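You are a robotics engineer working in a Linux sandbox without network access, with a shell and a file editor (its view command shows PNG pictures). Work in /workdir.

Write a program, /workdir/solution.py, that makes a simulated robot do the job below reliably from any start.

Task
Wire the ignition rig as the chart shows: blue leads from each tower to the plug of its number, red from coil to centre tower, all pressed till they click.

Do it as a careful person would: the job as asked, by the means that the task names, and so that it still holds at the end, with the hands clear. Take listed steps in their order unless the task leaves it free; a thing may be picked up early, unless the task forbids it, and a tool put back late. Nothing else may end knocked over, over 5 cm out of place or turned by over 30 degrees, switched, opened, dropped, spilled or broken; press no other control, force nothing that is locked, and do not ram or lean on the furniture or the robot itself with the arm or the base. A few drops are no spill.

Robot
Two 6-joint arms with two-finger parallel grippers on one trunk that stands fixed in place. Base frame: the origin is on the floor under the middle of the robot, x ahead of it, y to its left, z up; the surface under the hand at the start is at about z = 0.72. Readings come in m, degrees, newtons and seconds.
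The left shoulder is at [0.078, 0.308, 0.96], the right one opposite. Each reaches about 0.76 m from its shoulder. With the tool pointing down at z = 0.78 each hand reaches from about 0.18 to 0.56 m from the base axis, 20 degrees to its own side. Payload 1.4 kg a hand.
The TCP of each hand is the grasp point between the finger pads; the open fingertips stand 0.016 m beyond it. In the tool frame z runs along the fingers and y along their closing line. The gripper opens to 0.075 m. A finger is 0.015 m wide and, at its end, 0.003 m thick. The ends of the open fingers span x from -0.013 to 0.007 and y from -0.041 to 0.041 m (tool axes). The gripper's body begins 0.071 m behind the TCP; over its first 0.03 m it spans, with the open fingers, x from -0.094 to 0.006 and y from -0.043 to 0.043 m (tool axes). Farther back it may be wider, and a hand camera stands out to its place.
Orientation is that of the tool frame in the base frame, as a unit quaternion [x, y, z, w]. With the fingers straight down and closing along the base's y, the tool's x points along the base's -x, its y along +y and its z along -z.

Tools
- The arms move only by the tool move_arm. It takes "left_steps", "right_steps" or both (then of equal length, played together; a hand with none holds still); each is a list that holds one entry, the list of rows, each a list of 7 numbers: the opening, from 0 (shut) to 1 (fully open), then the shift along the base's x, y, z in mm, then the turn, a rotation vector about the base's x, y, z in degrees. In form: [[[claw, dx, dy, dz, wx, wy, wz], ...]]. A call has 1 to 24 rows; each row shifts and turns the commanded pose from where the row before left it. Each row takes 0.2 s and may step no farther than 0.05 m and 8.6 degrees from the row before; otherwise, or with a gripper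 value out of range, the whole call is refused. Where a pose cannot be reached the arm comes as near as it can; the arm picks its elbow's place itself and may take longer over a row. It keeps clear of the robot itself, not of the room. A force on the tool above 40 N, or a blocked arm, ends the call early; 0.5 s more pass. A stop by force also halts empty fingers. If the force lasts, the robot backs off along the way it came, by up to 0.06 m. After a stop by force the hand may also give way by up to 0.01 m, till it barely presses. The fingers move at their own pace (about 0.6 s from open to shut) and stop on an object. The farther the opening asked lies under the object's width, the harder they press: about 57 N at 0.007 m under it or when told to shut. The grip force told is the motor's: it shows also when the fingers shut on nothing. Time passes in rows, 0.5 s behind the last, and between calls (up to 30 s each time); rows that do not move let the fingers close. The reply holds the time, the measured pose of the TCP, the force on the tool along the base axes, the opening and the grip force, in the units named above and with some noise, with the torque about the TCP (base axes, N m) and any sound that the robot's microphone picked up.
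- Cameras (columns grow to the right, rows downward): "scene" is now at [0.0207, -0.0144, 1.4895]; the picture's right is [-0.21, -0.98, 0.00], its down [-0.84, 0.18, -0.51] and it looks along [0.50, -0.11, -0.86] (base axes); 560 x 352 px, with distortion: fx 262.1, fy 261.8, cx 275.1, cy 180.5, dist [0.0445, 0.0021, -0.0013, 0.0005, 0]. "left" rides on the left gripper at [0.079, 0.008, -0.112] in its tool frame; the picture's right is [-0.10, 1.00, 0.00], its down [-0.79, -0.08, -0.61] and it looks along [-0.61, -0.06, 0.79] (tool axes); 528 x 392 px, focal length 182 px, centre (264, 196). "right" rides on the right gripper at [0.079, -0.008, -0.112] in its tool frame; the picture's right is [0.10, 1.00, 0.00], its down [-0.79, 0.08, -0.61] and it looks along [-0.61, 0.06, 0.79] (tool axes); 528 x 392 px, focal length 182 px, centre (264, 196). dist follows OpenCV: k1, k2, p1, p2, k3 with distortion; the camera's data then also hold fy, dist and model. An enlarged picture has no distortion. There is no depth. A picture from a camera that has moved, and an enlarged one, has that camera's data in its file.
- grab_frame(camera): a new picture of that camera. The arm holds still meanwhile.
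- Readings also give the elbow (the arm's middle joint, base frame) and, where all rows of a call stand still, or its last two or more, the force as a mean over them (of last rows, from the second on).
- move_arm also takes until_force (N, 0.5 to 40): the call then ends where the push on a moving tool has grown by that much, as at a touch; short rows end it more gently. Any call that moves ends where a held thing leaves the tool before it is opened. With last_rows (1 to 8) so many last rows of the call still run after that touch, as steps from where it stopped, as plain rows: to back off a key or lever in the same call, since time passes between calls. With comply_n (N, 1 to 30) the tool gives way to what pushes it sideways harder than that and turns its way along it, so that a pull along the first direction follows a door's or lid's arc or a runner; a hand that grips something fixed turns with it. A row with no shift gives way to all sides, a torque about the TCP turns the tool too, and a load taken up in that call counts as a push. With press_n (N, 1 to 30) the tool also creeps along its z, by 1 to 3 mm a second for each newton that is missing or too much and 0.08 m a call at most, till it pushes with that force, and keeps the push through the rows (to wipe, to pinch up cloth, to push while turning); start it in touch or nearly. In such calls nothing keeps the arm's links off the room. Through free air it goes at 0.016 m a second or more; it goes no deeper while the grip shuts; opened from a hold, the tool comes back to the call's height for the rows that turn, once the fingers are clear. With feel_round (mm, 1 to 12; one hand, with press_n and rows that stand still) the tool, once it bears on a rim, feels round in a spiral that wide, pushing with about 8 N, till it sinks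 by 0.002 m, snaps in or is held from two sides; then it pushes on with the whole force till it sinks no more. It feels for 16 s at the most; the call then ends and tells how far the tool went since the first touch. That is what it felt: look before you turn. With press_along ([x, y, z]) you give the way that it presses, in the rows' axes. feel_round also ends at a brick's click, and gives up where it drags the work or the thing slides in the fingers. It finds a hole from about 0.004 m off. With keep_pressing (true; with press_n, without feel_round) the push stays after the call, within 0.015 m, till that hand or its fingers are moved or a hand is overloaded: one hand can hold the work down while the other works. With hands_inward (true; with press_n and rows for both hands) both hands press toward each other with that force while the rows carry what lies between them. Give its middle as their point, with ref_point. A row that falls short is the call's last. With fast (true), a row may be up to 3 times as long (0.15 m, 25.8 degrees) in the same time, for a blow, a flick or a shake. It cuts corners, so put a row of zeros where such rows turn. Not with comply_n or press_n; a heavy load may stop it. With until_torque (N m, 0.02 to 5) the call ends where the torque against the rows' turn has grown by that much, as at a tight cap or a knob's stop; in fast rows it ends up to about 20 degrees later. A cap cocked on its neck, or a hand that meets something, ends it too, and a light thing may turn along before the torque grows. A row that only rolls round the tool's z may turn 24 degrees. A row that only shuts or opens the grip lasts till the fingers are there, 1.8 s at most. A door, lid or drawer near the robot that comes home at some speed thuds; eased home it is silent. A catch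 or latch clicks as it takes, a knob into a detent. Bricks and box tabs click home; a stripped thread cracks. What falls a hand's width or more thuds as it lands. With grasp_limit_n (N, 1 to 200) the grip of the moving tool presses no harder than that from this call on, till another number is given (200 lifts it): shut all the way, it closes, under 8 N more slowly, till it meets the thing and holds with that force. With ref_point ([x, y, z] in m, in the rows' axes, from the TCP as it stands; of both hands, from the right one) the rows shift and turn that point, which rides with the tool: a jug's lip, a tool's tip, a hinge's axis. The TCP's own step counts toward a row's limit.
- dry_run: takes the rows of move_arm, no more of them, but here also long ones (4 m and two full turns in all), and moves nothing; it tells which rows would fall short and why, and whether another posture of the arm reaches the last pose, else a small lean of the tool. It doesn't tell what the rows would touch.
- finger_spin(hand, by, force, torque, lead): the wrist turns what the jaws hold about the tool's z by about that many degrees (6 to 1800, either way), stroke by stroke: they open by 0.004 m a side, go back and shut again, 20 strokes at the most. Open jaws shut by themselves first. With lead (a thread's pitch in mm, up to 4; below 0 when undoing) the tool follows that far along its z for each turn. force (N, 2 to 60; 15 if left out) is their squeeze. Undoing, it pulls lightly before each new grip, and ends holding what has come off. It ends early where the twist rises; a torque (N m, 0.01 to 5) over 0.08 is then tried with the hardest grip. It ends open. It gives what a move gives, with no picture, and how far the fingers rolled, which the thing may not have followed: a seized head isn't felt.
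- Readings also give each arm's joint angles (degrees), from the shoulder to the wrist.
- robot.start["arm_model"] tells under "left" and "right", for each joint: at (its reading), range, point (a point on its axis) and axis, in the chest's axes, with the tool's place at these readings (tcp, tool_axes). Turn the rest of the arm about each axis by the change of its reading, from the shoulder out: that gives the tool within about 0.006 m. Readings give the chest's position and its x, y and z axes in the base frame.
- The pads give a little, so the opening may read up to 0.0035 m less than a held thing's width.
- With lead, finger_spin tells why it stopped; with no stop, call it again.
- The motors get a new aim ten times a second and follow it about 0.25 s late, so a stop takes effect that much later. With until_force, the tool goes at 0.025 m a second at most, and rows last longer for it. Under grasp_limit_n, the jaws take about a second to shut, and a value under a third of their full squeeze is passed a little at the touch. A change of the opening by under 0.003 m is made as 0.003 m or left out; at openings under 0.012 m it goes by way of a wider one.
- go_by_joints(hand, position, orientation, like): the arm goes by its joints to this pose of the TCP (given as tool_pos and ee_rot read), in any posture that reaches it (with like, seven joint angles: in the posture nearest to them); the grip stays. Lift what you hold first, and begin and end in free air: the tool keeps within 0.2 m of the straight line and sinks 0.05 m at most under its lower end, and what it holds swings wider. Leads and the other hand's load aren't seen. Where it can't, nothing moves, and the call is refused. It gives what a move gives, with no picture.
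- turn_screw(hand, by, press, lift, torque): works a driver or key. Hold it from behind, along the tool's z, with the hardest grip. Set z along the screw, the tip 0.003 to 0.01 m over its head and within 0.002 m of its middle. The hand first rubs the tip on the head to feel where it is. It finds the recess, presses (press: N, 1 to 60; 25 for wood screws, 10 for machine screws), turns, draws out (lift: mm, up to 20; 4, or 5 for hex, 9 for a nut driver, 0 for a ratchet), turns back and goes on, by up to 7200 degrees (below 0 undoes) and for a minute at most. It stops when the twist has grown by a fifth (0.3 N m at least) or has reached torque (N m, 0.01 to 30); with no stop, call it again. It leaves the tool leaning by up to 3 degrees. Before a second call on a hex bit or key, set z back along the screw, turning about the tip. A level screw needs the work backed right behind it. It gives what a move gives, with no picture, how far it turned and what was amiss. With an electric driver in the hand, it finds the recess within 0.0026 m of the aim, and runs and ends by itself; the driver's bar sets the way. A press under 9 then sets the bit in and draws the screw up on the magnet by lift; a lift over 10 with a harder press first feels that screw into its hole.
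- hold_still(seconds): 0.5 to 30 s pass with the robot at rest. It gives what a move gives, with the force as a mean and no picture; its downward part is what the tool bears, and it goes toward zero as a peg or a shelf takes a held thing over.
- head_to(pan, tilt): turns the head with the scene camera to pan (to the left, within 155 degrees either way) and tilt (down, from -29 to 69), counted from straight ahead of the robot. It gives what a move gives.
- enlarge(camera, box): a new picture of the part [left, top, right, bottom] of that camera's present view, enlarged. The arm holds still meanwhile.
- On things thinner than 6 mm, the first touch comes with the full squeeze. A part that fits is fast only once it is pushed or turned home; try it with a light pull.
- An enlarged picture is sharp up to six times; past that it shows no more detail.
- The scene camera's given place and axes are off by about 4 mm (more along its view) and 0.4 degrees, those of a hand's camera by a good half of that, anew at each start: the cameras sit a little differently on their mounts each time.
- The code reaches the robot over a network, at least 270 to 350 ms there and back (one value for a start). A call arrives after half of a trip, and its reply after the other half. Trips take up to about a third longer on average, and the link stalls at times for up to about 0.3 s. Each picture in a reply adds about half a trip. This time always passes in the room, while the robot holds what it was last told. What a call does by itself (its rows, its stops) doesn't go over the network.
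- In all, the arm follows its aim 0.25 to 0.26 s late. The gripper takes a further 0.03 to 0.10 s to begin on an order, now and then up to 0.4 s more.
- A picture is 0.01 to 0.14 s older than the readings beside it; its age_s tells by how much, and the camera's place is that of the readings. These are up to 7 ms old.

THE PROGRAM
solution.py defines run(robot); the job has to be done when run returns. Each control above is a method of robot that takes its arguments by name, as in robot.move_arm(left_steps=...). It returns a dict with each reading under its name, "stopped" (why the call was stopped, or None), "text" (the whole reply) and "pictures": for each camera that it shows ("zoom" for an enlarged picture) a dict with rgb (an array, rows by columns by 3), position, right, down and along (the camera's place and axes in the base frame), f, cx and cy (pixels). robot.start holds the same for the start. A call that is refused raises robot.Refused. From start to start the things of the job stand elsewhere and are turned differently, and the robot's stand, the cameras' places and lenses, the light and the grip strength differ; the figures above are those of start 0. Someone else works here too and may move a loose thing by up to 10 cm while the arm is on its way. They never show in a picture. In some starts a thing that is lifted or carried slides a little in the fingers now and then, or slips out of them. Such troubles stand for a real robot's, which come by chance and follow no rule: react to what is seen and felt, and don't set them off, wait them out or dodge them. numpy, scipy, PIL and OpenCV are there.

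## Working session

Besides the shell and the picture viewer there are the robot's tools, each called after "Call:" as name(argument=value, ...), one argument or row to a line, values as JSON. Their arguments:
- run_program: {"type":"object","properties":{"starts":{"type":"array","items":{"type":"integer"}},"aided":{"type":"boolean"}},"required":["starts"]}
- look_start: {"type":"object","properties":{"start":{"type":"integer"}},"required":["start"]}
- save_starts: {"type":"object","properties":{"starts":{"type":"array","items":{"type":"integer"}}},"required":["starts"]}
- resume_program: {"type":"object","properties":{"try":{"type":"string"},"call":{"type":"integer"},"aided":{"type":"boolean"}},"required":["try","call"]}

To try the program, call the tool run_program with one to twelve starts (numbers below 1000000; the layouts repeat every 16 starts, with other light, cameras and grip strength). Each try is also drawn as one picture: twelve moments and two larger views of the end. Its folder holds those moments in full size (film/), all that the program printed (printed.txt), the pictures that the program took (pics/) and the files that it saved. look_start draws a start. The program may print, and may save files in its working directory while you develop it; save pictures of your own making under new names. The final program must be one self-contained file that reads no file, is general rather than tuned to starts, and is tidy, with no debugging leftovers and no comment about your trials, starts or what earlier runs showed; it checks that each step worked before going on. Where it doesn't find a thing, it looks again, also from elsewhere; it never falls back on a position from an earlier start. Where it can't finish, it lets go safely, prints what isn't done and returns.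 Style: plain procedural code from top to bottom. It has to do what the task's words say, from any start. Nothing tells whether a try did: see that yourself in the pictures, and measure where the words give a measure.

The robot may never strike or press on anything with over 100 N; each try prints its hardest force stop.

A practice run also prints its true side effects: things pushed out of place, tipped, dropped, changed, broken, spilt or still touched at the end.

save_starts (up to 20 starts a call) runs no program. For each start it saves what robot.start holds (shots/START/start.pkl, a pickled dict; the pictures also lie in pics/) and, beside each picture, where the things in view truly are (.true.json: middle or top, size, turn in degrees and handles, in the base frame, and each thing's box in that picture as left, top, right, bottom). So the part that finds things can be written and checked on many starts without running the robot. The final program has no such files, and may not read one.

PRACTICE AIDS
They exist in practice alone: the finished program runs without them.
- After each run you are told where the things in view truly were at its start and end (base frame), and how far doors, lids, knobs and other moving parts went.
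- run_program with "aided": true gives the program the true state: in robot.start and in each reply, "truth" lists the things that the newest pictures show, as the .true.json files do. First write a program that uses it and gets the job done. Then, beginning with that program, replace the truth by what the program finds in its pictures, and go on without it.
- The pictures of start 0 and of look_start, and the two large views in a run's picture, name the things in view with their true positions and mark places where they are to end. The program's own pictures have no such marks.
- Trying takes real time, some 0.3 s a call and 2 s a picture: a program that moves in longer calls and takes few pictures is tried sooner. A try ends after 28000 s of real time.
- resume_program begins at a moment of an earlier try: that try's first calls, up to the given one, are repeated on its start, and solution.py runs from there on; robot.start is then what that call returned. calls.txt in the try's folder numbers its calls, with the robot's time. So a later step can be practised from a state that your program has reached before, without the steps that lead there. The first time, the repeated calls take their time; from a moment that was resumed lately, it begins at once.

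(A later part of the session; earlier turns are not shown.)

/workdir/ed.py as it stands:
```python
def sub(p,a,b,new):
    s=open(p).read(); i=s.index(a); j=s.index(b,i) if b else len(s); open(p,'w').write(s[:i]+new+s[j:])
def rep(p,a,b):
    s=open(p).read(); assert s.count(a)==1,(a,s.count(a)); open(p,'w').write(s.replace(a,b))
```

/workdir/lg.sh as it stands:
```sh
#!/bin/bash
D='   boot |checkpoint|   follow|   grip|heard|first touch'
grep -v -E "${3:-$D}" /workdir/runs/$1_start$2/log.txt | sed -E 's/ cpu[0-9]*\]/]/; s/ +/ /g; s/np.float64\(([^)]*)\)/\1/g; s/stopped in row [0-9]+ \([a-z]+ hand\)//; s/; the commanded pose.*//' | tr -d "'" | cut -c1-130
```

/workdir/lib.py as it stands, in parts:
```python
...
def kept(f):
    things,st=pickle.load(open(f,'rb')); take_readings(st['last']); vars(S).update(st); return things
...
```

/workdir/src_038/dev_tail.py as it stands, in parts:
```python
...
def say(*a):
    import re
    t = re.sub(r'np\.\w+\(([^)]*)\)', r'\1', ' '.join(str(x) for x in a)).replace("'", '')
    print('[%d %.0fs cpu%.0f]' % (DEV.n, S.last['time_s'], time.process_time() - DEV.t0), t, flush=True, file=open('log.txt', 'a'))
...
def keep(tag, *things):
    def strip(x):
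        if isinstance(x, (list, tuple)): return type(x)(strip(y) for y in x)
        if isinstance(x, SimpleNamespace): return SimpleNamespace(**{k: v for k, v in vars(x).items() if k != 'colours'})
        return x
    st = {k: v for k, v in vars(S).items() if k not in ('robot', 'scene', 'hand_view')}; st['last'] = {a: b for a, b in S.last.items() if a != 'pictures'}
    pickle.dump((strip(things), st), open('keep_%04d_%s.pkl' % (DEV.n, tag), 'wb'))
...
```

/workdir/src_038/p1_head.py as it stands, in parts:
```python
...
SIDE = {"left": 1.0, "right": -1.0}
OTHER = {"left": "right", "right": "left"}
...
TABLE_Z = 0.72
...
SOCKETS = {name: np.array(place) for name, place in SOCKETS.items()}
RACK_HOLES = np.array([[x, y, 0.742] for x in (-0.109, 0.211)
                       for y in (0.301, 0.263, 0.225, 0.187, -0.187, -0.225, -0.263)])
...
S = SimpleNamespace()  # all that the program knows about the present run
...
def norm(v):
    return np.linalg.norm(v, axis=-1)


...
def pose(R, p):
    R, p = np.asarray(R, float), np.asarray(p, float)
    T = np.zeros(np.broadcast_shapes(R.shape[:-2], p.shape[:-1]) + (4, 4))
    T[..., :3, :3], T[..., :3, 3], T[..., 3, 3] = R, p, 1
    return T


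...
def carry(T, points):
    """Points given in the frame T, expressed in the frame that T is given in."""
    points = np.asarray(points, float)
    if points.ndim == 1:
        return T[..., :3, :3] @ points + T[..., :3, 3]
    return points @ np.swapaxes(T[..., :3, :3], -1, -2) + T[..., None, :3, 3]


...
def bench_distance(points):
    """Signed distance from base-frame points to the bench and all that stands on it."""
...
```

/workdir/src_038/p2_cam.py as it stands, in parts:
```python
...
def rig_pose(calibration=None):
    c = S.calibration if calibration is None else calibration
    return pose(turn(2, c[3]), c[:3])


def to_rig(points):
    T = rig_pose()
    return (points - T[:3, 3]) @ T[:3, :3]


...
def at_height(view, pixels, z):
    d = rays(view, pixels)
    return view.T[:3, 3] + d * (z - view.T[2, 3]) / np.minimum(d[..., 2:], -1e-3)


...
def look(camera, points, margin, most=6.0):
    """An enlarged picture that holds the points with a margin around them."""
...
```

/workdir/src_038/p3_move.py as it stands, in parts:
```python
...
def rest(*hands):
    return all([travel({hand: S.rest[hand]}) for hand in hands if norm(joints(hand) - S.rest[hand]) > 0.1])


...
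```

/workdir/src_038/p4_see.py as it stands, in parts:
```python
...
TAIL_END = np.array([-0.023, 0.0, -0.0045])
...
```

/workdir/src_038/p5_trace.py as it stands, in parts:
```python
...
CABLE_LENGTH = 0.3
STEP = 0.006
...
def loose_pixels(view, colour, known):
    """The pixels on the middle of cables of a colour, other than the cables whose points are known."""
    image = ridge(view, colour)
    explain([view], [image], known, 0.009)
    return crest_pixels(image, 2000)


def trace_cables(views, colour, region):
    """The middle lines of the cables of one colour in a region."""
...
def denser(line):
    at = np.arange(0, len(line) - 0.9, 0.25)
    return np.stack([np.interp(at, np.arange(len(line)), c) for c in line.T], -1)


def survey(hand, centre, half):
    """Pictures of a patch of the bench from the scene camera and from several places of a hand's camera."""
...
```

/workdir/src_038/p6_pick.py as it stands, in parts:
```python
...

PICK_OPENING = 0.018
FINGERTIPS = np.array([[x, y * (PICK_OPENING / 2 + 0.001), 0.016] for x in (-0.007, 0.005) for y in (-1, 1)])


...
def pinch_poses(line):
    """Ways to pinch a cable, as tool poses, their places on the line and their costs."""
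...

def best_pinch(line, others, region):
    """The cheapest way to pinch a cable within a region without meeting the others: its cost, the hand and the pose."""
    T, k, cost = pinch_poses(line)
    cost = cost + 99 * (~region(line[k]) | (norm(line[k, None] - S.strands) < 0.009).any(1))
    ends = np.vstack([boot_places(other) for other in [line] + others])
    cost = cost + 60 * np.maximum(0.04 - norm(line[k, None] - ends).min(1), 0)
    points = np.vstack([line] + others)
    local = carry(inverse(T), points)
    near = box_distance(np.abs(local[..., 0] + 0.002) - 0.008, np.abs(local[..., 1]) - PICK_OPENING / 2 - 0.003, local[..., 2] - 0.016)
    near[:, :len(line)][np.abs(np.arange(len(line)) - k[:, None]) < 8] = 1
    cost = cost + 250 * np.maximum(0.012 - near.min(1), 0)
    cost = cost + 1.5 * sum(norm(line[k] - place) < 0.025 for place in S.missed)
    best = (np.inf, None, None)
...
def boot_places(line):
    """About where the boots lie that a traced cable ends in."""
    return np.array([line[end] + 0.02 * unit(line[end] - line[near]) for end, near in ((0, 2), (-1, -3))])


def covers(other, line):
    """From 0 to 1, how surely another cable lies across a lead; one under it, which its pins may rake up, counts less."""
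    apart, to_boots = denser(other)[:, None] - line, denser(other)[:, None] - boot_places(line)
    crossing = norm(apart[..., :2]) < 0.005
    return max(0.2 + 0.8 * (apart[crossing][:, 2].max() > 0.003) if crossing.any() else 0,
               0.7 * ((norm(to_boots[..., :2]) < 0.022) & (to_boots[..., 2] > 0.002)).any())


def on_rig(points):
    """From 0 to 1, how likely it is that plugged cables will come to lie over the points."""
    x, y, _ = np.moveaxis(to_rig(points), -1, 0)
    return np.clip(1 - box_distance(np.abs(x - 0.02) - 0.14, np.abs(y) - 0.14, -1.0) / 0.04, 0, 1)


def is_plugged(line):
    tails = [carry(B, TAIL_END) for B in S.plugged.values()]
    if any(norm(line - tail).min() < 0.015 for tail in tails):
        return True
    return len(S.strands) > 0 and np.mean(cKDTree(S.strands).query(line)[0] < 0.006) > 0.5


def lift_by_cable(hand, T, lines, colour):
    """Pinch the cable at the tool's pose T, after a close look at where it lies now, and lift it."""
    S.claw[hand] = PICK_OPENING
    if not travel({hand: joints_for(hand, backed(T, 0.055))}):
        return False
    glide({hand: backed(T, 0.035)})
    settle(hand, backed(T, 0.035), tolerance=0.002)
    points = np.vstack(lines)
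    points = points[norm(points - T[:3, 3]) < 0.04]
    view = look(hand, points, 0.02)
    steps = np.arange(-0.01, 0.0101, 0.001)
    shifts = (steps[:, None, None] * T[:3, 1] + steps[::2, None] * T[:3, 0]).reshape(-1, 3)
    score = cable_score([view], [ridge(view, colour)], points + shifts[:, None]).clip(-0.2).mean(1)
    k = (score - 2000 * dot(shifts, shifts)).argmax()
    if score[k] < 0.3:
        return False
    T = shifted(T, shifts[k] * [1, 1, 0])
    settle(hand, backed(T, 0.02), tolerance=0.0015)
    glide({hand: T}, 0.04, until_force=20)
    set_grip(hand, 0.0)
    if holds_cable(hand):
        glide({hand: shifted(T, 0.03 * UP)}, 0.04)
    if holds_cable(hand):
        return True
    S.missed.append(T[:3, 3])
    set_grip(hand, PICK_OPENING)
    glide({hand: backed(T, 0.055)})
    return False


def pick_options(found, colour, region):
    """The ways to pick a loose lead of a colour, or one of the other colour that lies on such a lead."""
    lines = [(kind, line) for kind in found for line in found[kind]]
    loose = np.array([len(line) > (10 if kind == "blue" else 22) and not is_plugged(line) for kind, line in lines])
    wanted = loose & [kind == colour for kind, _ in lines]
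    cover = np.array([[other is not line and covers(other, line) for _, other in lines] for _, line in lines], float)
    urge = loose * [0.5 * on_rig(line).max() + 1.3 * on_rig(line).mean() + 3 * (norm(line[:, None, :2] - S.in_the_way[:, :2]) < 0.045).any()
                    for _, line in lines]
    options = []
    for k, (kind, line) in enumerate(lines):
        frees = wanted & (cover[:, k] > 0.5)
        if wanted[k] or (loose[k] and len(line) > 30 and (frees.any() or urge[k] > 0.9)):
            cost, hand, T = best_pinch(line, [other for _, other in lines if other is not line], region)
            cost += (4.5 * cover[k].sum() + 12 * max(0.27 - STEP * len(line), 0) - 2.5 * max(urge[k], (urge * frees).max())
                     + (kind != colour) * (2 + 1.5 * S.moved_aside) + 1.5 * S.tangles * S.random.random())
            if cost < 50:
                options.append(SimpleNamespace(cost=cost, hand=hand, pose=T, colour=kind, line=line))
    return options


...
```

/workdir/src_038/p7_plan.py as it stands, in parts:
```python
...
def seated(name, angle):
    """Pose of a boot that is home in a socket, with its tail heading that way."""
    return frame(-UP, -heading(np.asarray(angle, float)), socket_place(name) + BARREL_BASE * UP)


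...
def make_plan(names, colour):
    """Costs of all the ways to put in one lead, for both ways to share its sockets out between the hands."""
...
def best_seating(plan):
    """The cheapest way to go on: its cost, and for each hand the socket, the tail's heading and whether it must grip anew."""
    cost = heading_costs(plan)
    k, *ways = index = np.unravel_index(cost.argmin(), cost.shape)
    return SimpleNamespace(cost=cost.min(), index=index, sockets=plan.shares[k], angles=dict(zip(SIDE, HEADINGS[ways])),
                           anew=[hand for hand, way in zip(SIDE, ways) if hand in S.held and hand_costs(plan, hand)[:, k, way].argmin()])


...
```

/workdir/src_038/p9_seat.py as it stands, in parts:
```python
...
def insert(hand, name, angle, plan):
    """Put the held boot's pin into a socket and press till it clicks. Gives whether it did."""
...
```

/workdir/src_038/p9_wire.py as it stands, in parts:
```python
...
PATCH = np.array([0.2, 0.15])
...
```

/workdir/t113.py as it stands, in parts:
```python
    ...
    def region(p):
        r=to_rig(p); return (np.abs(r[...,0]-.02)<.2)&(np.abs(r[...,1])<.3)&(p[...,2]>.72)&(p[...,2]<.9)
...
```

```bash
cd /workdir; ./lg.sh 038 64 | awk -F'[][ ]' '$2>=2290 && $2<=2440' | grep -v "pull\|STOP" | cut -c1-150 | head -60; grep -h "^\[[0-9]* [0-9]*s cpu[0-9]*\] regrip\|regripped" runs/038_start*/log.txt | sed -E 's/ [0-9]+s cpu[0-9]+//' | cut -c1-110 | head -70
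```

```text
[2293 4145s] closed 0.0112
[2295 4145s] plan cost 1.3
[2296 4148s] hand over True cost 0.5 [0.07 0. 0.07] [0.06 0.03 0.07] -0.01
[2298 4150s] way 599 0.019
[2298 4150s] way 242 0.004
[2303 4174s] take None
[2310 4184s] scan [(0.68, 306)] [270, 18] 
[2310 4184s] take cost 4.7 False [-100. 0.]
[2319 4211s] scan [(0.53, 252)] [258, 18, 42] 
[2319 4211s] take cost 1.1 False [ 50. -15.]
[2338 4240s] closed 0.0103
[2341 4240s] plan cost 2.1
[2341 4240s] take None
[2341 4240s] waits {left: 0.8, right: 0.5}
[2343 4250s] seat left coil {left: 70.0, right: 60.0} cost 2.1 [51. 24. 7.]
[2346 4253s] hover [ 0.5 0.8 -0.1] [-6. 4. 2.] q3 88
[2347 4253s] pin [-2.9 1.8 19.2] read [-2.6 1.5 19.4] 0.72 0.89
[2349 4255s] pin [ 1.3 -2.2 12.2] read [ 0.7 -2.1 11.6] 0.72 0.87
[2351 4256s] pin [ 1.7 -2.1 10.9] read [ 1.5 -2. 10.3] 0.71 0.86
[2353 4258s] pin [-0.7 -0.5 6.4] read [-0.5 -0.3 7.7] 0.67 0.87
[2356 4264s] land u -4.4 v 0.4 z -7.3 0.37 brass 1.0 [-4.7 1.7 -6.7] rim cover 0
[2359 4268s] pin [-2.9 1.3 2.7] read [-3.2 0.9 3. ] 0.61 0.91
[2361 4270s] pin [-2.4 0.8 5.1] read [-1.9 0.8 5.3] 0.64 0.82
[2364 4275s] land u -7.7 v 0.4 z -12.4 0.31 brass 0.0 [ -3.3 2.8 -11.6] rim cover 0
[2364 4275s] ENTER True
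[2365 4277s] push 11 [-1.1 0.4 -5.1] [ 2. -5. 11.]
[2366 4280s] push 15 [ -4.2 1. -11.4] [-1. 0. 18.]
[2367 4283s] push 19 [ -6.2 2.8 -21. ] [ 3. -3. 22.]
[2368 4285s] push 22 [-1.1 -3.3 -4. ] [-8. 7. 10.]
[2369 4286s] eased False [ -4.5 -1.9 -14.5] [-8. 7. 7.]
[2371 4290s] press coil 8.6
[2373 4294s] press coil 8.0
[2374 4296s] press coil 7.5
[2382 4303s] swung 0
[2385 4303s] seated [0.41 0.43 0.4 ]
[2390 4309s] seated [0.42 0.42 0.42]
[2396 4314s] seated [0.41 0.43 0.43]
[2400 4320s] closed 0.01
[2423 4355s] seat failed True False [array([-0., -0., -1.])]
[2426 4370s] retrace 226 268
[2427 4372s] way 599 0.024
[2427 4372s] way 599 0.048
[2427 4372s] way 599 0.045
[2427 4372s] way 599 0.047
[2427 4372s] way 599 0.034
[2427 4372s] way 599 0.03
[2428 4372s] take cost inf
[2429 4397s] retrace 59 676
[2430 4399s] way 599 0.023
[2430 4399s] way 599 0.041
[2430 4399s] way 599 0.039
[2430 4399s] way 599 0.038
[2430 4399s] way 599 0.039
[2430 4399s] way 599 0.028
[2431 4399s] take cost inf
[2431 4399s] way 205 0.003
[2432 4432s] retrace 101 664
[2433 4436s] way 599 0.023
[2433 4436s] way 599 0.037
[2433 4436s] way 599 0.038
[373] regrip right False cost 1.0 [-57.  -2.  -3.] [ 0. 20.] [-0.7  0.3 -0.6]
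[412] regripped [  2. -30.   1.] 0.0115
[239] regrip right True cost 1.3 [136.  12.  16.] [20. 20.] [-0.7  0.3 -0.6]
[259] regripped [134.  12.  19.] 0.0098
[259] regrip right True cost 1.1 [134.  12.  19.] [10. 20.] [-0.7 -0.3 -0.6]
[283] regripped [136.  10.  17.] 0.0098
[283] regrip right True cost 1.1 [136.  10.  17.] [20. 20.] [-1.   0.  -0.2]
[315] regripped [ 60. -14. -22.] 0.009
[527] regrip left True cost 1.5 [15. 19. -4.] [-60.  10.] [-0.7  0.3 -0.6]
[597] regripped [-79.  -2.   1.] 0.0102
[597] regrip left True cost 0.2 [-79.  -2.   1.] [-60.  10.] [-1.   0.  -0.2]
[636] regripped [-59.  -9.   6.] 0.0104
[636] regrip left True cost 0.3 [-59.  -9.   6.] [-60.  10.] [-0.7 -0.3 -0.6]
[665] regripped [-59.  -7.   4.] 0.0106
[1718] regrip right True cost 0.5 [-26.  16.  -1.] [-10.  20.] [-0.9 -0.4 -0.2]
[1748] regripped [-16. -19.  -1.] 0.0106
[2061] regrip left True cost 0.5 [ 85. -10.  -8.] [50. 10.] [-0.6  0.7  0.3]
[2090] regripped [90. -6. -6.] 0.0091
[2090] regrip left True cost 0.5 [90. -6. -6.] [50. 10.] [-0.9  0.4  0.3]
[2117] regripped [89. -3. -5.] 0.0091
[2201] regrip left True cost 0.7 [89. -3.  2.] [50. 10.] [-0.9  0.4 -0.2]
[2231] regripped [ 49. -22.  -9.] 0.0102
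[200] regrip left True cost 1.6 [-80. -23.  21.] [-20.  30.] [-0.9 -0.4 -0.2]
[235] regripped [-32. -28.   7.] 0.0094
[339] regrip left False cost 1.6 [-82.  -3.   1.] [-20.  20.] [-0.6 -0.8 -0.2]
[868] regrip right False cost 1.3 [-47. -18.  10.] [ 0. 20.] [-0.3  0.4 -0.9]
[1177] regrip left True cost 1.2 [-80. -10.   8.] [ 0. 20.] [-0.7  0.3 -0.6]
[1214] regripped [ -7. -19.   3.] 0.0101
[400] regrip left True cost 1.5 [-86.  10.  -9.] [-20.  20.] [-0.8  0.  -0.6]
[423] regripped [-89.  10. -13.] 0.0099
[423] regrip left True cost 1.1 [-89.  10. -13.] [-40.  10.] [-1.   0.  -0.2]
[458] regripped [-42.  -9.   2.] 0.0102
[847] regrip right True cost 1.0 [-45. -19.  12.] [ 0. 20.] [-0.5 -0.6 -0.6]
[884] regripped [ -0. -33.   4.] 0.0093
[1116] regrip right True cost 1.2 [81. -8. -6.] [20. 20.] [-0.6  0.8 -0.2]
[1149] regripped [ 33. -23. -11.] 0.0109
[1349] regrip right False cost 1.5 [-80. -13.  17.] [-10.  20.] [-0.5  0.  -0.9]
[1370] regripped [-87. -14.  14.] 0.0099
[1370] regrip right False cost 0.9 [-87. -14.  14.] [-10.  20.] [-0.5 -0.2 -0.9]
[1399] regripped [ -8. -25.   5.] 0.0096
[1706] regrip right False cost 0.8 [44.  0. -2.] [-20.  20.] [-0.5  0.6 -0.6]
[1738] regripped [-19. -21.   5.] 0.0102
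[1939] regrip left True cost 0.9 [ 44. -18. -11.] [ 0. 30.] [-0.6  0.8 -0.2]
[1972] regripped [  1. -37.  -2.] 0.0096
[2162] regrip right False cost 1.0 [ 78. -27. -24.] [20. 20.] [-0.2  0.9  0.3]
[2200] regripped [ 20. -20.  -4.] 0.0109
[179] regrip left True cost 0.5 [ 58. -26. -17.] [40. 10.] [-0.9  0.4 -0.2]
[215] regripped [ 42. -21.  -8.] 0.0095
[383] regrip left True cost 0.3 [ 40. -25. -12.] [40. 30.] [-0.9  0.4 -0.2]
[428] regripped [ 41. -32.  -9.] 0.0096
[465] regrip left True cost 0.5 [ 42. -33. -13.] [40. 30.] [-0.9  0.4 -0.2]
[545] regripped [ 47. -53. -14.] 0.0084
[859] regrip right True cost 0.4 [-10. -10.   1.] [-10.  20.] [-0.6 -0.8 -0.2]
[872] regripped [-10. -10.   1.] 0.0097
[878] regrip right True cost 0.6 [-10. -10.   1.] [-10.  20.] [-0.5  0.  -0.9]
[889] regripped [-10. -10.   1.] 0.0097
[894] regrip right True cost 0.4 [-10. -10.   1.] [-10.  20.] [-0.5  0.2 -0.9]
[931] regripped [ 49. -26. -12.] 0.01
[1527] regrip left True cost 0.8 [81. -6. -4.] [20. 10.] [-0.7  0.3 -0.6]
[1546] regripped [89. -2. -3.] 0.0097
[1546] regrip left True cost 0.6 [89. -2. -3.] [20. 10.] [-0.8  0.  -0.6]
[1566] regripped [90. -3. -2.] 0.0097
[1566] regrip left True cost 0.7 [90. -3. -2.] [20. 10.] [-0.9  0.4 -0.2]
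[1594] regripped [ 24. -14.  -3.] 0.0103
[1808] regrip right True cost 1.2 [80. 12. 11.] [20. 20.] [-0.7  0.3 -0.6]
[1844] regripped [ 30. -29. -10.] 0.0103
[760] regrip left True cost 1.1 [-80. -24.  20.] [-30.  10.] [-0.9 -0.4 -0.2]
[780] regripped [-86. -30.  25.] 0.0096
[780] regrip left True cost 0.5 [-86. -30.  25.] [-30.  10.] [-0.6 -0.8 -0.2]
[817] regripped [-30. -12.   1.] 0.011
```

```bash
cd /workdir; cat ed.py; cat > /tmp/e1.py <<'E'
import sys; sys.path.insert(0,'/workdir')
from ed import *
P='/workdir/src/p6_pick.py'
rep(P,'''def best_pinch(line, others, region):
    """The cheapest way to pinch a cable within a region without meeting the others: its cost, the hand and the pose."""
    T, k, cost = pinch_poses(line)
    cost = cost + 99 * (~region(line[k]) | (norm(line[k, None] - S.strands) < 0.009).any(1))
''','''def best_pinch(line, others, place_costs):
    """The cheapest way to pinch a cable without meeting the others: its cost, the hand and the pose."""
    T, k, cost = pinch_poses(line)
    cost = cost + place_costs[k] + 99 * (norm(line[k, None] - S.strands) < 0.009).any(1)
''')
sub(P,'def covers(','def on_rig(','''def cover_cost(other, line):
    """How likely another cable is to come along with a lead: it may lie across it, over its boots, or under its pins."""
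    apart, to_boots = denser(other)[:, None] - line, denser(other)[:, None] - boot_places(line)
    crossing = norm(apart[..., :2]) < 0.005
    return max(1.0 + 5.0 * (apart[crossing][:, 2].max() > 0.003) if crossing.any() else 0,
               2.8 * ((norm(to_boots[..., :2]) < 0.022) & (to_boots[..., 2] > 0.002)).any())


''')
sub(P,'def is_plugged(','def lift_by_cable(','''def within_reach(points, colour):
    """Whether points are so near to both ends of a plugged lead of a colour that its cable may pass through them."""
    near = np.zeros(points.shape[:-1], bool)
    for names, kind in JOBS:
        if kind == colour and all(name in S.plugged for name in names):
            near |= sum(norm(points - carry(S.plugged[name], TAIL_END - [0.02, 0, 0])) for name in names) < CABLE_LENGTH - 0.03
    return near


def is_plugged(line):
    tails = [carry(B, TAIL_END) for B in S.plugged.values()]
    if any(norm(line - tail).min() < 0.015 for tail in tails):
        return True
    return len(S.strands) > 0 and np.mean(cKDTree(S.strands).query(line)[0] < 0.006) > 0.5


''')
rep(P,'''def lift_by_cable(hand, T, lines, colour):
    """Pinch the cable at the tool's pose T, after a close look at where it lies now, and lift it."""
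    S.claw[hand] = PICK_OPENING
''','''def lift_by_cable(pick):
    """Pinch a cable, after a close look at where it lies now, and lift it. Gives whether the hand has it."""
    hand, T, colour = pick.hand, pick.pose, pick.colour
    rest(OTHER[hand])
    S.claw[hand] = PICK_OPENING
''')
rep(P,'''    points = np.vstack(lines)
    points = points[norm(points - T[:3, 3]) < 0.04]
''','''    points = pick.cables[norm(pick.cables - T[:3, 3]) < 0.04]
''')
s=open(P).read(); s=s[:s.index('def pick_options(')]+'''def pick_options(found, colour_costs, region):
    """The ways to pick up one of the traced cables within a region, for the colours that are wanted."""
    options = []
    for colour, colour_cost in colour_costs.items():
        for line in found[colour]:
            others = [other for lines in found.values() for other in lines if other is not line]
            doubtful = within_reach(line, colour)
            surely_loose = np.sum(~doubtful) > 9
            if len(line) <= (10 if colour == "blue" else 22) or (not surely_loose and is_plugged(line)):
                continue
            cost, hand, T = best_pinch(line, others, 99 * ~region(line) + 2.0 * doubtful)
            cost += colour_cost + sum(cover_cost(other, line) for other in others) + 12 * max(0.27 - STEP * len(line), 0)
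            cost += 1.5 * S.tangles * S.random.random() + 5 * sum(norm(line - place).min() < 0.015 for place in S.caught)
            cost -= 7.5 * (norm(line[:, None, :2] - S.in_the_way[:, :2]) < 0.045).any()
            cost += -1.2 * on_rig(line).max() - 3.2 * on_rig(line).mean() if surely_loose else 10
            if cost < 50:
                options.append(SimpleNamespace(cost=cost, hand=hand, pose=T, colour=colour, line=line, cables=np.vstack(found[colour])))
    return options


def options_around(centre, colour_costs):
    """Look at a patch of the bench. Gives the ways to pick up a lead there."""
    looker = min(SIDE, key=lambda hand: norm(centre[:2] - [0.06, 0.3 * SIDE[hand]]))
    views = survey(looker, centre, PATCH)

    def in_patch(points):
        return (np.abs(points[..., :2] - centre[:2]) < PATCH + 0.03).all(-1) & (points[..., 2] > TABLE_Z) & (points[..., 2] < 0.9)

    found = {colour: trace_cables(views, colour, in_patch) for colour in COLOURS}
    options = pick_options(found, colour_costs, in_patch)
    keep('pick', views, found, options)
    say('options', to_rig(centre)[:2].round(2), [(o.colour[0], round(o.cost, 1)) for o in options])
    return options


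def unexplained_cable(view, colour):
    """Where a scene picture shows cable of a colour over the bench that has not been traced, and whether it may be plugged."""
    pixels = loose_pixels(view, colour, S.strands)
    pixels = pixels[bench_distance(at_height(view, pixels, TABLE_Z + 0.01)) > -0.04]
    doubtful = np.any([within_reach(at_height(view, pixels, z), colour) for z in np.arange(0.73, 0.9, 0.02)], 0)
    return at_height(view, pixels, TABLE_Z + 0.01), doubtful


def patch_to_search(colour_costs, side, searched):
    """The middle of the least searched patch with the most loose cable, above all on the rig and on one side of it."""
    rest(*SIDE)
    view = look("scene", carry(rig_pose(), [[x, y, TABLE_Z] for x in (-0.2, 0.35) for y in (-0.4, 0.45)]), 0.0)
    seen = {colour: unexplained_cable(view, colour) for colour in COLOURS}
    S.loose = np.vstack([places[~doubtful | ~on_rig(places).astype(bool)] for places, doubtful in seen.values()])
    S.seen_before = np.vstack([at_height(view, loose_pixels(view, colour, S.strands[:0]), TABLE_Z + 0.01) for colour in COLOURS])
    keep('patch', view, seen)
    if len(S.in_the_way) and not searched:
        return np.r_[S.in_the_way[:, :2].mean(0), TABLE_Z + 0.005]
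    centres = np.array([(x, y) for x in np.arange(-0.04, 0.2, 0.03) for y in np.arange(-0.26, 0.29, 0.03)])
    amount = 30 * np.abs(centres[:, 1])
    for colour, cost in colour_costs.items():
        places, doubtful = seen[colour]
        spots = to_rig(places)[:, :2]
        weight = np.where(doubtful, 0.1, 1 + 8 * on_rig(places) * (not searched) + (spots[:, 1] * side > 0)) * np.exp(-0.5 * cost)
        amount = amount + np.exp(-(((spots - centres[:, None]) / (0.8 * PATCH)) ** 4).sum(-1)) @ weight
    for place in searched:
        amount = amount * (1 - 0.85 * np.exp(-(norm((centres - to_rig(place)[:2]) / [0.3, 0.2])) ** 2))
    return carry(rig_pose(), np.r_[centres[amount.argmax()], TABLE_Z + 0.005])


def fetch(colour_costs, side):
    """Pick up the loose lead that is easiest to get; the longer the search, the worse a one will do. Gives the pick, or None."""
    searched, options = [], []
    for good_enough in (3.3, 8, 9, 14, 20, 50, 50, 50):
        searched.append(patch_to_search(colour_costs, side, searched))
        options += options_around(searched[-1], colour_costs)
        pick = min(options, key=lambda option: option.cost, default=None)
        if pick and pick.cost < good_enough:
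            say('pick', pick.hand, pick.colour, round(pick.cost, 1), to_rig(pick.pose[:3, 3]).round(2))
            if lift_by_cable(pick):
                S.in_the_way = np.zeros((0, 3))
                S.loose = S.loose[cKDTree(pick.line[:, :2]).query(S.loose[:, :2])[0] > 0.012]
                return pick
            say('pick missed')
            searched, options = searched[:-2], []
    return None
'''
s=s.replace('PICK_OPENING = 0.018\n','PICK_OPENING = 0.018\nPATCH = np.array([0.2, 0.15])  # half the sides of a patch of the bench that is searched at once\n')
open(P,'w').write(s)

P='/workdir/src/p1_head.py'
rep(P,'''RACK_HOLES =''','''COLOURS = ("blue", "red")
# The leads whose cables stay on one side come first, and those that cross the rig last.
JOBS = [(("coil", "centre tower"), "red") if n == 0 else (("tower %d" % n, "plug %d" % n), "blue") for n in (1, 2, 6, 5, 0, 3, 4)]
RACK_HOLES =''')
E
python3 /tmp/e1.py; grep -n "moved_aside\|S.missed\|S.tangles\|S.loose\|covers(" src/p*.py
```

```text
def sub(p,a,b,new):
    s=open(p).read(); i=s.index(a); j=s.index(b,i) if b else len(s); open(p,'w').write(s[:i]+new+s[j:])
def rep(p,a,b):
    s=open(p).read(); assert s.count(a)==1,(a,s.count(a)); open(p,'w').write(s.replace(a,b))
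src/p3_move.py:260:    S.clicks = S.pops = S.stops = S.tangles = 0
src/p3_move.py:261:    S.missed = []
src/p3_move.py:262:    S.strands = S.loose = S.in_the_way = np.zeros((0, 3))
src/p3_move.py:263:    S.moved_aside = 0
src/p6_pick.py:29:    off_place = np.abs(from_end - 0.04) if S.tangles % 3 == 2 else np.maximum(0.11 - from_end, 0)  # a hook that is lifted first sheds its load
src/p6_pick.py:47:    cost = cost + 1.5 * sum(norm(line[k] - place) < 0.025 for place in S.missed)
src/p6_pick.py:127:    S.missed.append(T[:3, 3])
src/p6_pick.py:145:            cost += 1.5 * S.tangles * S.random.random() + 5 * sum(norm(line - place).min() < 0.015 for place in S.caught)
src/p6_pick.py:181:    S.loose = np.vstack([places[~doubtful | ~on_rig(places).astype(bool)] for places, doubtful in seen.values()])
src/p6_pick.py:209:                S.loose = S.loose[cKDTree(pick.line[:, :2]).query(S.loose[:, :2])[0] > 0.012]
src/p7_plan.py:87:    loose = S.loose[np.abs(to_rig(S.loose)[:, 1]) > 0.16, :2]
src/p8_air.py:51:    care = {"until_force": min(20 + 6 * len(S.missed), 39)} if S.plugged or on_rig(start) else {}
src/p8_air.py:55:    S.missed.append(start)
src/p8_air.py:388:            S.tangles += 1
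src/p8_air.py:436:        apart = to_rig(np.vstack([S.loose, S.strands]))[:, :2] - to_rig(middle[index])[:, None, :2]
src/p9_wire.py:25:    S.loose = np.vstack(list(seen.values()))
src/p9_wire.py:50:            S.moved_aside += 1
src/p9_wire.py:132:    plan, S.missed, S.tangles = make_plan(names, colour), [], 0
```

```bash
cd /workdir; cat > t114.py <<'E'
# planner's costs of the blue jobs with and without red plugged
from lib import *
for s in (60,62,64,68,70,71):
    kept(sorted(glob.glob(f'runs/038_start{s}/keep_*_pick.pkl'))[0]); S.held={}; S.strands=np.zeros((0,3)); S.loose=np.zeros((1,3))
    out=[]
    for order in ((1,2,5,6,3,4,0),(1,2,5,6,0,3,4),(1,2,5,0,6,3,4),(1,2,6,5,0,3,4),(0,1,2,5,6,3,4)):
        S.plugged={}; row=[]
        for n in order:
            names,colour=(("coil","centre tower"),"red") if n==0 else (("tower %d"%n,"plug %d"%n),"blue")
            b=best_seating(make_plan(names,colour))
            for h in SIDE: S.plugged[b.sockets[h]]=seated(b.sockets[h],b.angles[h])
            a={b.sockets[h]:np.degrees(b.angles[h]-S.calibration[3]) for h in SIDE}
            row.append('%d:%.1f(%d,%d)'%(n,b.cost,a[names[0]],a[names[1]]))
        print(s,' '.join(row))
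E
time python3 t114.py
```

```text
60 1:0.6(-17,-27) 2:1.4(-147,122) 5:0.9(132,-137) 6:0.9(92,62) 3:0.6(12,-7) 4:0.5(-57,-97) 0:0.3(-57,-57)
60 1:0.6(-17,-27) 2:1.4(-147,122) 5:0.9(132,-137) 6:0.9(92,62) 0:1.3(-37,-37) 3:0.5(12,-7) 4:0.2(-17,-47)
60 1:0.6(-17,-27) 2:1.4(-147,122) 5:0.9(132,-137) 0:1.4(-77,-137) 6:0.6(-17,-7) 3:0.5(12,-7) 4:0.2(-17,-47)
60 1:0.6(-17,-27) 2:1.4(-147,122) 6:1.2(82,62) 5:0.6(132,62) 0:1.3(-37,-37) 3:0.5(12,-7) 4:0.2(-17,-47)
60 0:3.0(-17,-57) 1:0.5(-7,-17) 2:1.4(-137,132) 5:0.9(132,-137) 6:0.6(-17,-7) 3:0.5(12,-7) 4:0.2(-17,-47)
62 1:0.5(-28,-38) 2:1.0(-138,131) 5:0.8(131,-138) 6:0.9(91,51) 3:0.7(11,-8) 4:0.5(-58,-98) 0:0.3(-48,-58)
62 1:0.5(-28,-38) 2:1.0(-138,131) 5:0.8(131,-138) 6:0.9(91,51) 0:1.2(-38,-38) 3:0.6(11,-8) 4:0.1(-18,-38)
62 1:0.5(-28,-38) 2:1.0(-138,131) 5:0.8(131,-138) 0:1.4(-68,-138) 6:0.7(1,-18) 3:0.6(11,-8) 4:0.1(-18,-38)
62 1:0.5(-28,-38) 2:1.0(-138,131) 6:1.3(81,51) 5:0.6(131,61) 0:1.2(-38,-38) 3:0.6(11,-8) 4:0.1(-18,-38)
62 0:3.0(-18,-58) 1:0.4(-8,-18) 2:1.1(-138,131) 5:0.8(131,-138) 6:0.7(1,-18) 3:0.6(11,-8) 4:0.1(-18,-38)
64 1:0.8(-20,-30) 2:1.5(-140,129) 5:0.9(129,-140) 6:0.9(89,59) 3:0.6(9,-10) 4:0.5(-70,-90) 0:0.4(-80,-120)
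64 1:0.8(-20,-30) 2:1.5(-140,129) 5:0.9(129,-140) 6:0.9(89,59) 0:1.4(-80,-140) 3:0.5(9,0) 4:0.2(-20,-40)
64 1:0.8(-20,-30) 2:1.5(-140,129) 5:0.9(129,-140) 0:1.4(-80,-140) 6:0.6(-10,-10) 3:0.5(9,0) 4:0.2(-20,-40)
64 1:0.8(-20,-30) 2:1.5(-140,129) 6:1.3(89,49) 5:0.6(129,59) 0:1.4(-80,-140) 3:0.5(9,0) 4:0.2(-20,-40)
64 0:3.1(29,49) 1:0.7(9,0) 2:1.5(-100,-60) 5:0.9(129,-140) 6:0.6(-10,-10) 3:0.5(9,0) 4:0.2(-20,-40)
68 1:1.3(-24,-74) 2:1.4(-154,-114) 5:1.7(125,-144) 6:1.6(-14,65) 3:0.6(15,-14) 4:0.8(-54,-94) 0:0.5(-64,-64)
68 1:1.3(-24,-74) 2:1.4(-154,-114) 5:1.7(125,-144) 6:1.6(-14,65) 0:1.5(-54,-54) 3:0.6(15,-4) 4:0.4(-24,-44)
68 1:1.3(-24,-74) 2:1.4(-154,-114) 5:1.7(125,-144) 0:1.6(-54,-54) 6:0.9(-34,5) 3:0.6(15,-4) 4:0.4(-24,-44)
68 1:1.3(-24,-74) 2:1.4(-154,-114) 6:1.9(85,45) 5:1.0(115,-144) 0:1.5(-54,-54) 3:0.6(15,-4) 4:0.4(-24,-44)
68 0:3.2(-24,-54) 1:1.3(-14,-74) 2:1.4(-154,-114) 5:1.7(125,-144) 6:0.9(-34,5) 3:0.6(15,-4) 4:0.4(-24,-44)
70 1:2.0(0,-50) 2:1.7(-150,-110) 5:1.1(129,-140) 6:0.9(89,59) 3:0.8(9,-10) 4:0.8(-50,-100) 0:0.9(-90,-120)
70 1:2.0(0,-50) 2:1.7(-150,-110) 5:1.1(129,-140) 6:0.9(89,59) 0:1.7(-90,-150) 3:0.7(9,0) 4:0.5(-30,-70)
70 1:2.0(0,-50) 2:1.7(-150,-110) 5:1.1(129,-140) 0:1.7(-90,-150) 6:0.6(-10,-10) 3:0.7(9,0) 4:0.5(-30,-70)
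70 1:2.0(0,-50) 2:1.7(-150,-110) 6:1.3(89,49) 5:0.7(119,59) 0:1.7(-90,-150) 3:0.7(9,0) 4:0.5(-30,-70)
70 0:3.5(29,49) 1:1.2(19,9) 2:1.7(-150,-110) 5:1.1(129,-140) 6:0.6(-10,-10) 3:0.7(9,0) 4:0.5(-30,-70)
71 1:1.2(-10,-40) 2:1.6(-100,-70) 5:1.1(129,-130) 6:0.9(89,59) 3:0.6(9,-10) 4:0.6(-60,-90) 0:0.6(59,59)
71 1:1.2(-10,-40) 2:1.6(-100,-70) 5:1.1(129,-130) 6:0.9(89,59) 0:1.6(-90,-150) 3:0.5(9,0) 4:0.2(-20,-60)
71 1:1.2(-10,-40) 2:1.6(-100,-70) 5:1.1(129,-130) 0:1.6(-90,-150) 6:0.6(-10,-10) 3:0.5(9,0) 4:0.2(-20,-60)
71 1:1.2(-10,-40) 2:1.6(-100,-70) 6:1.3(89,49) 5:0.6(119,69) 0:1.6(-90,-150) 3:0.5(9,0) 4:0.2(-20,-60)
71 0:3.3(29,49) 1:0.8(9,0) 2:1.6(-100,-60) 5:1.1(129,-130) 6:0.6(-10,-10) 3:0.5(9,0) 4:0.2(-20,-60)
real	0m43.408s
user	0m40.937s
sys	0m2.599s
```

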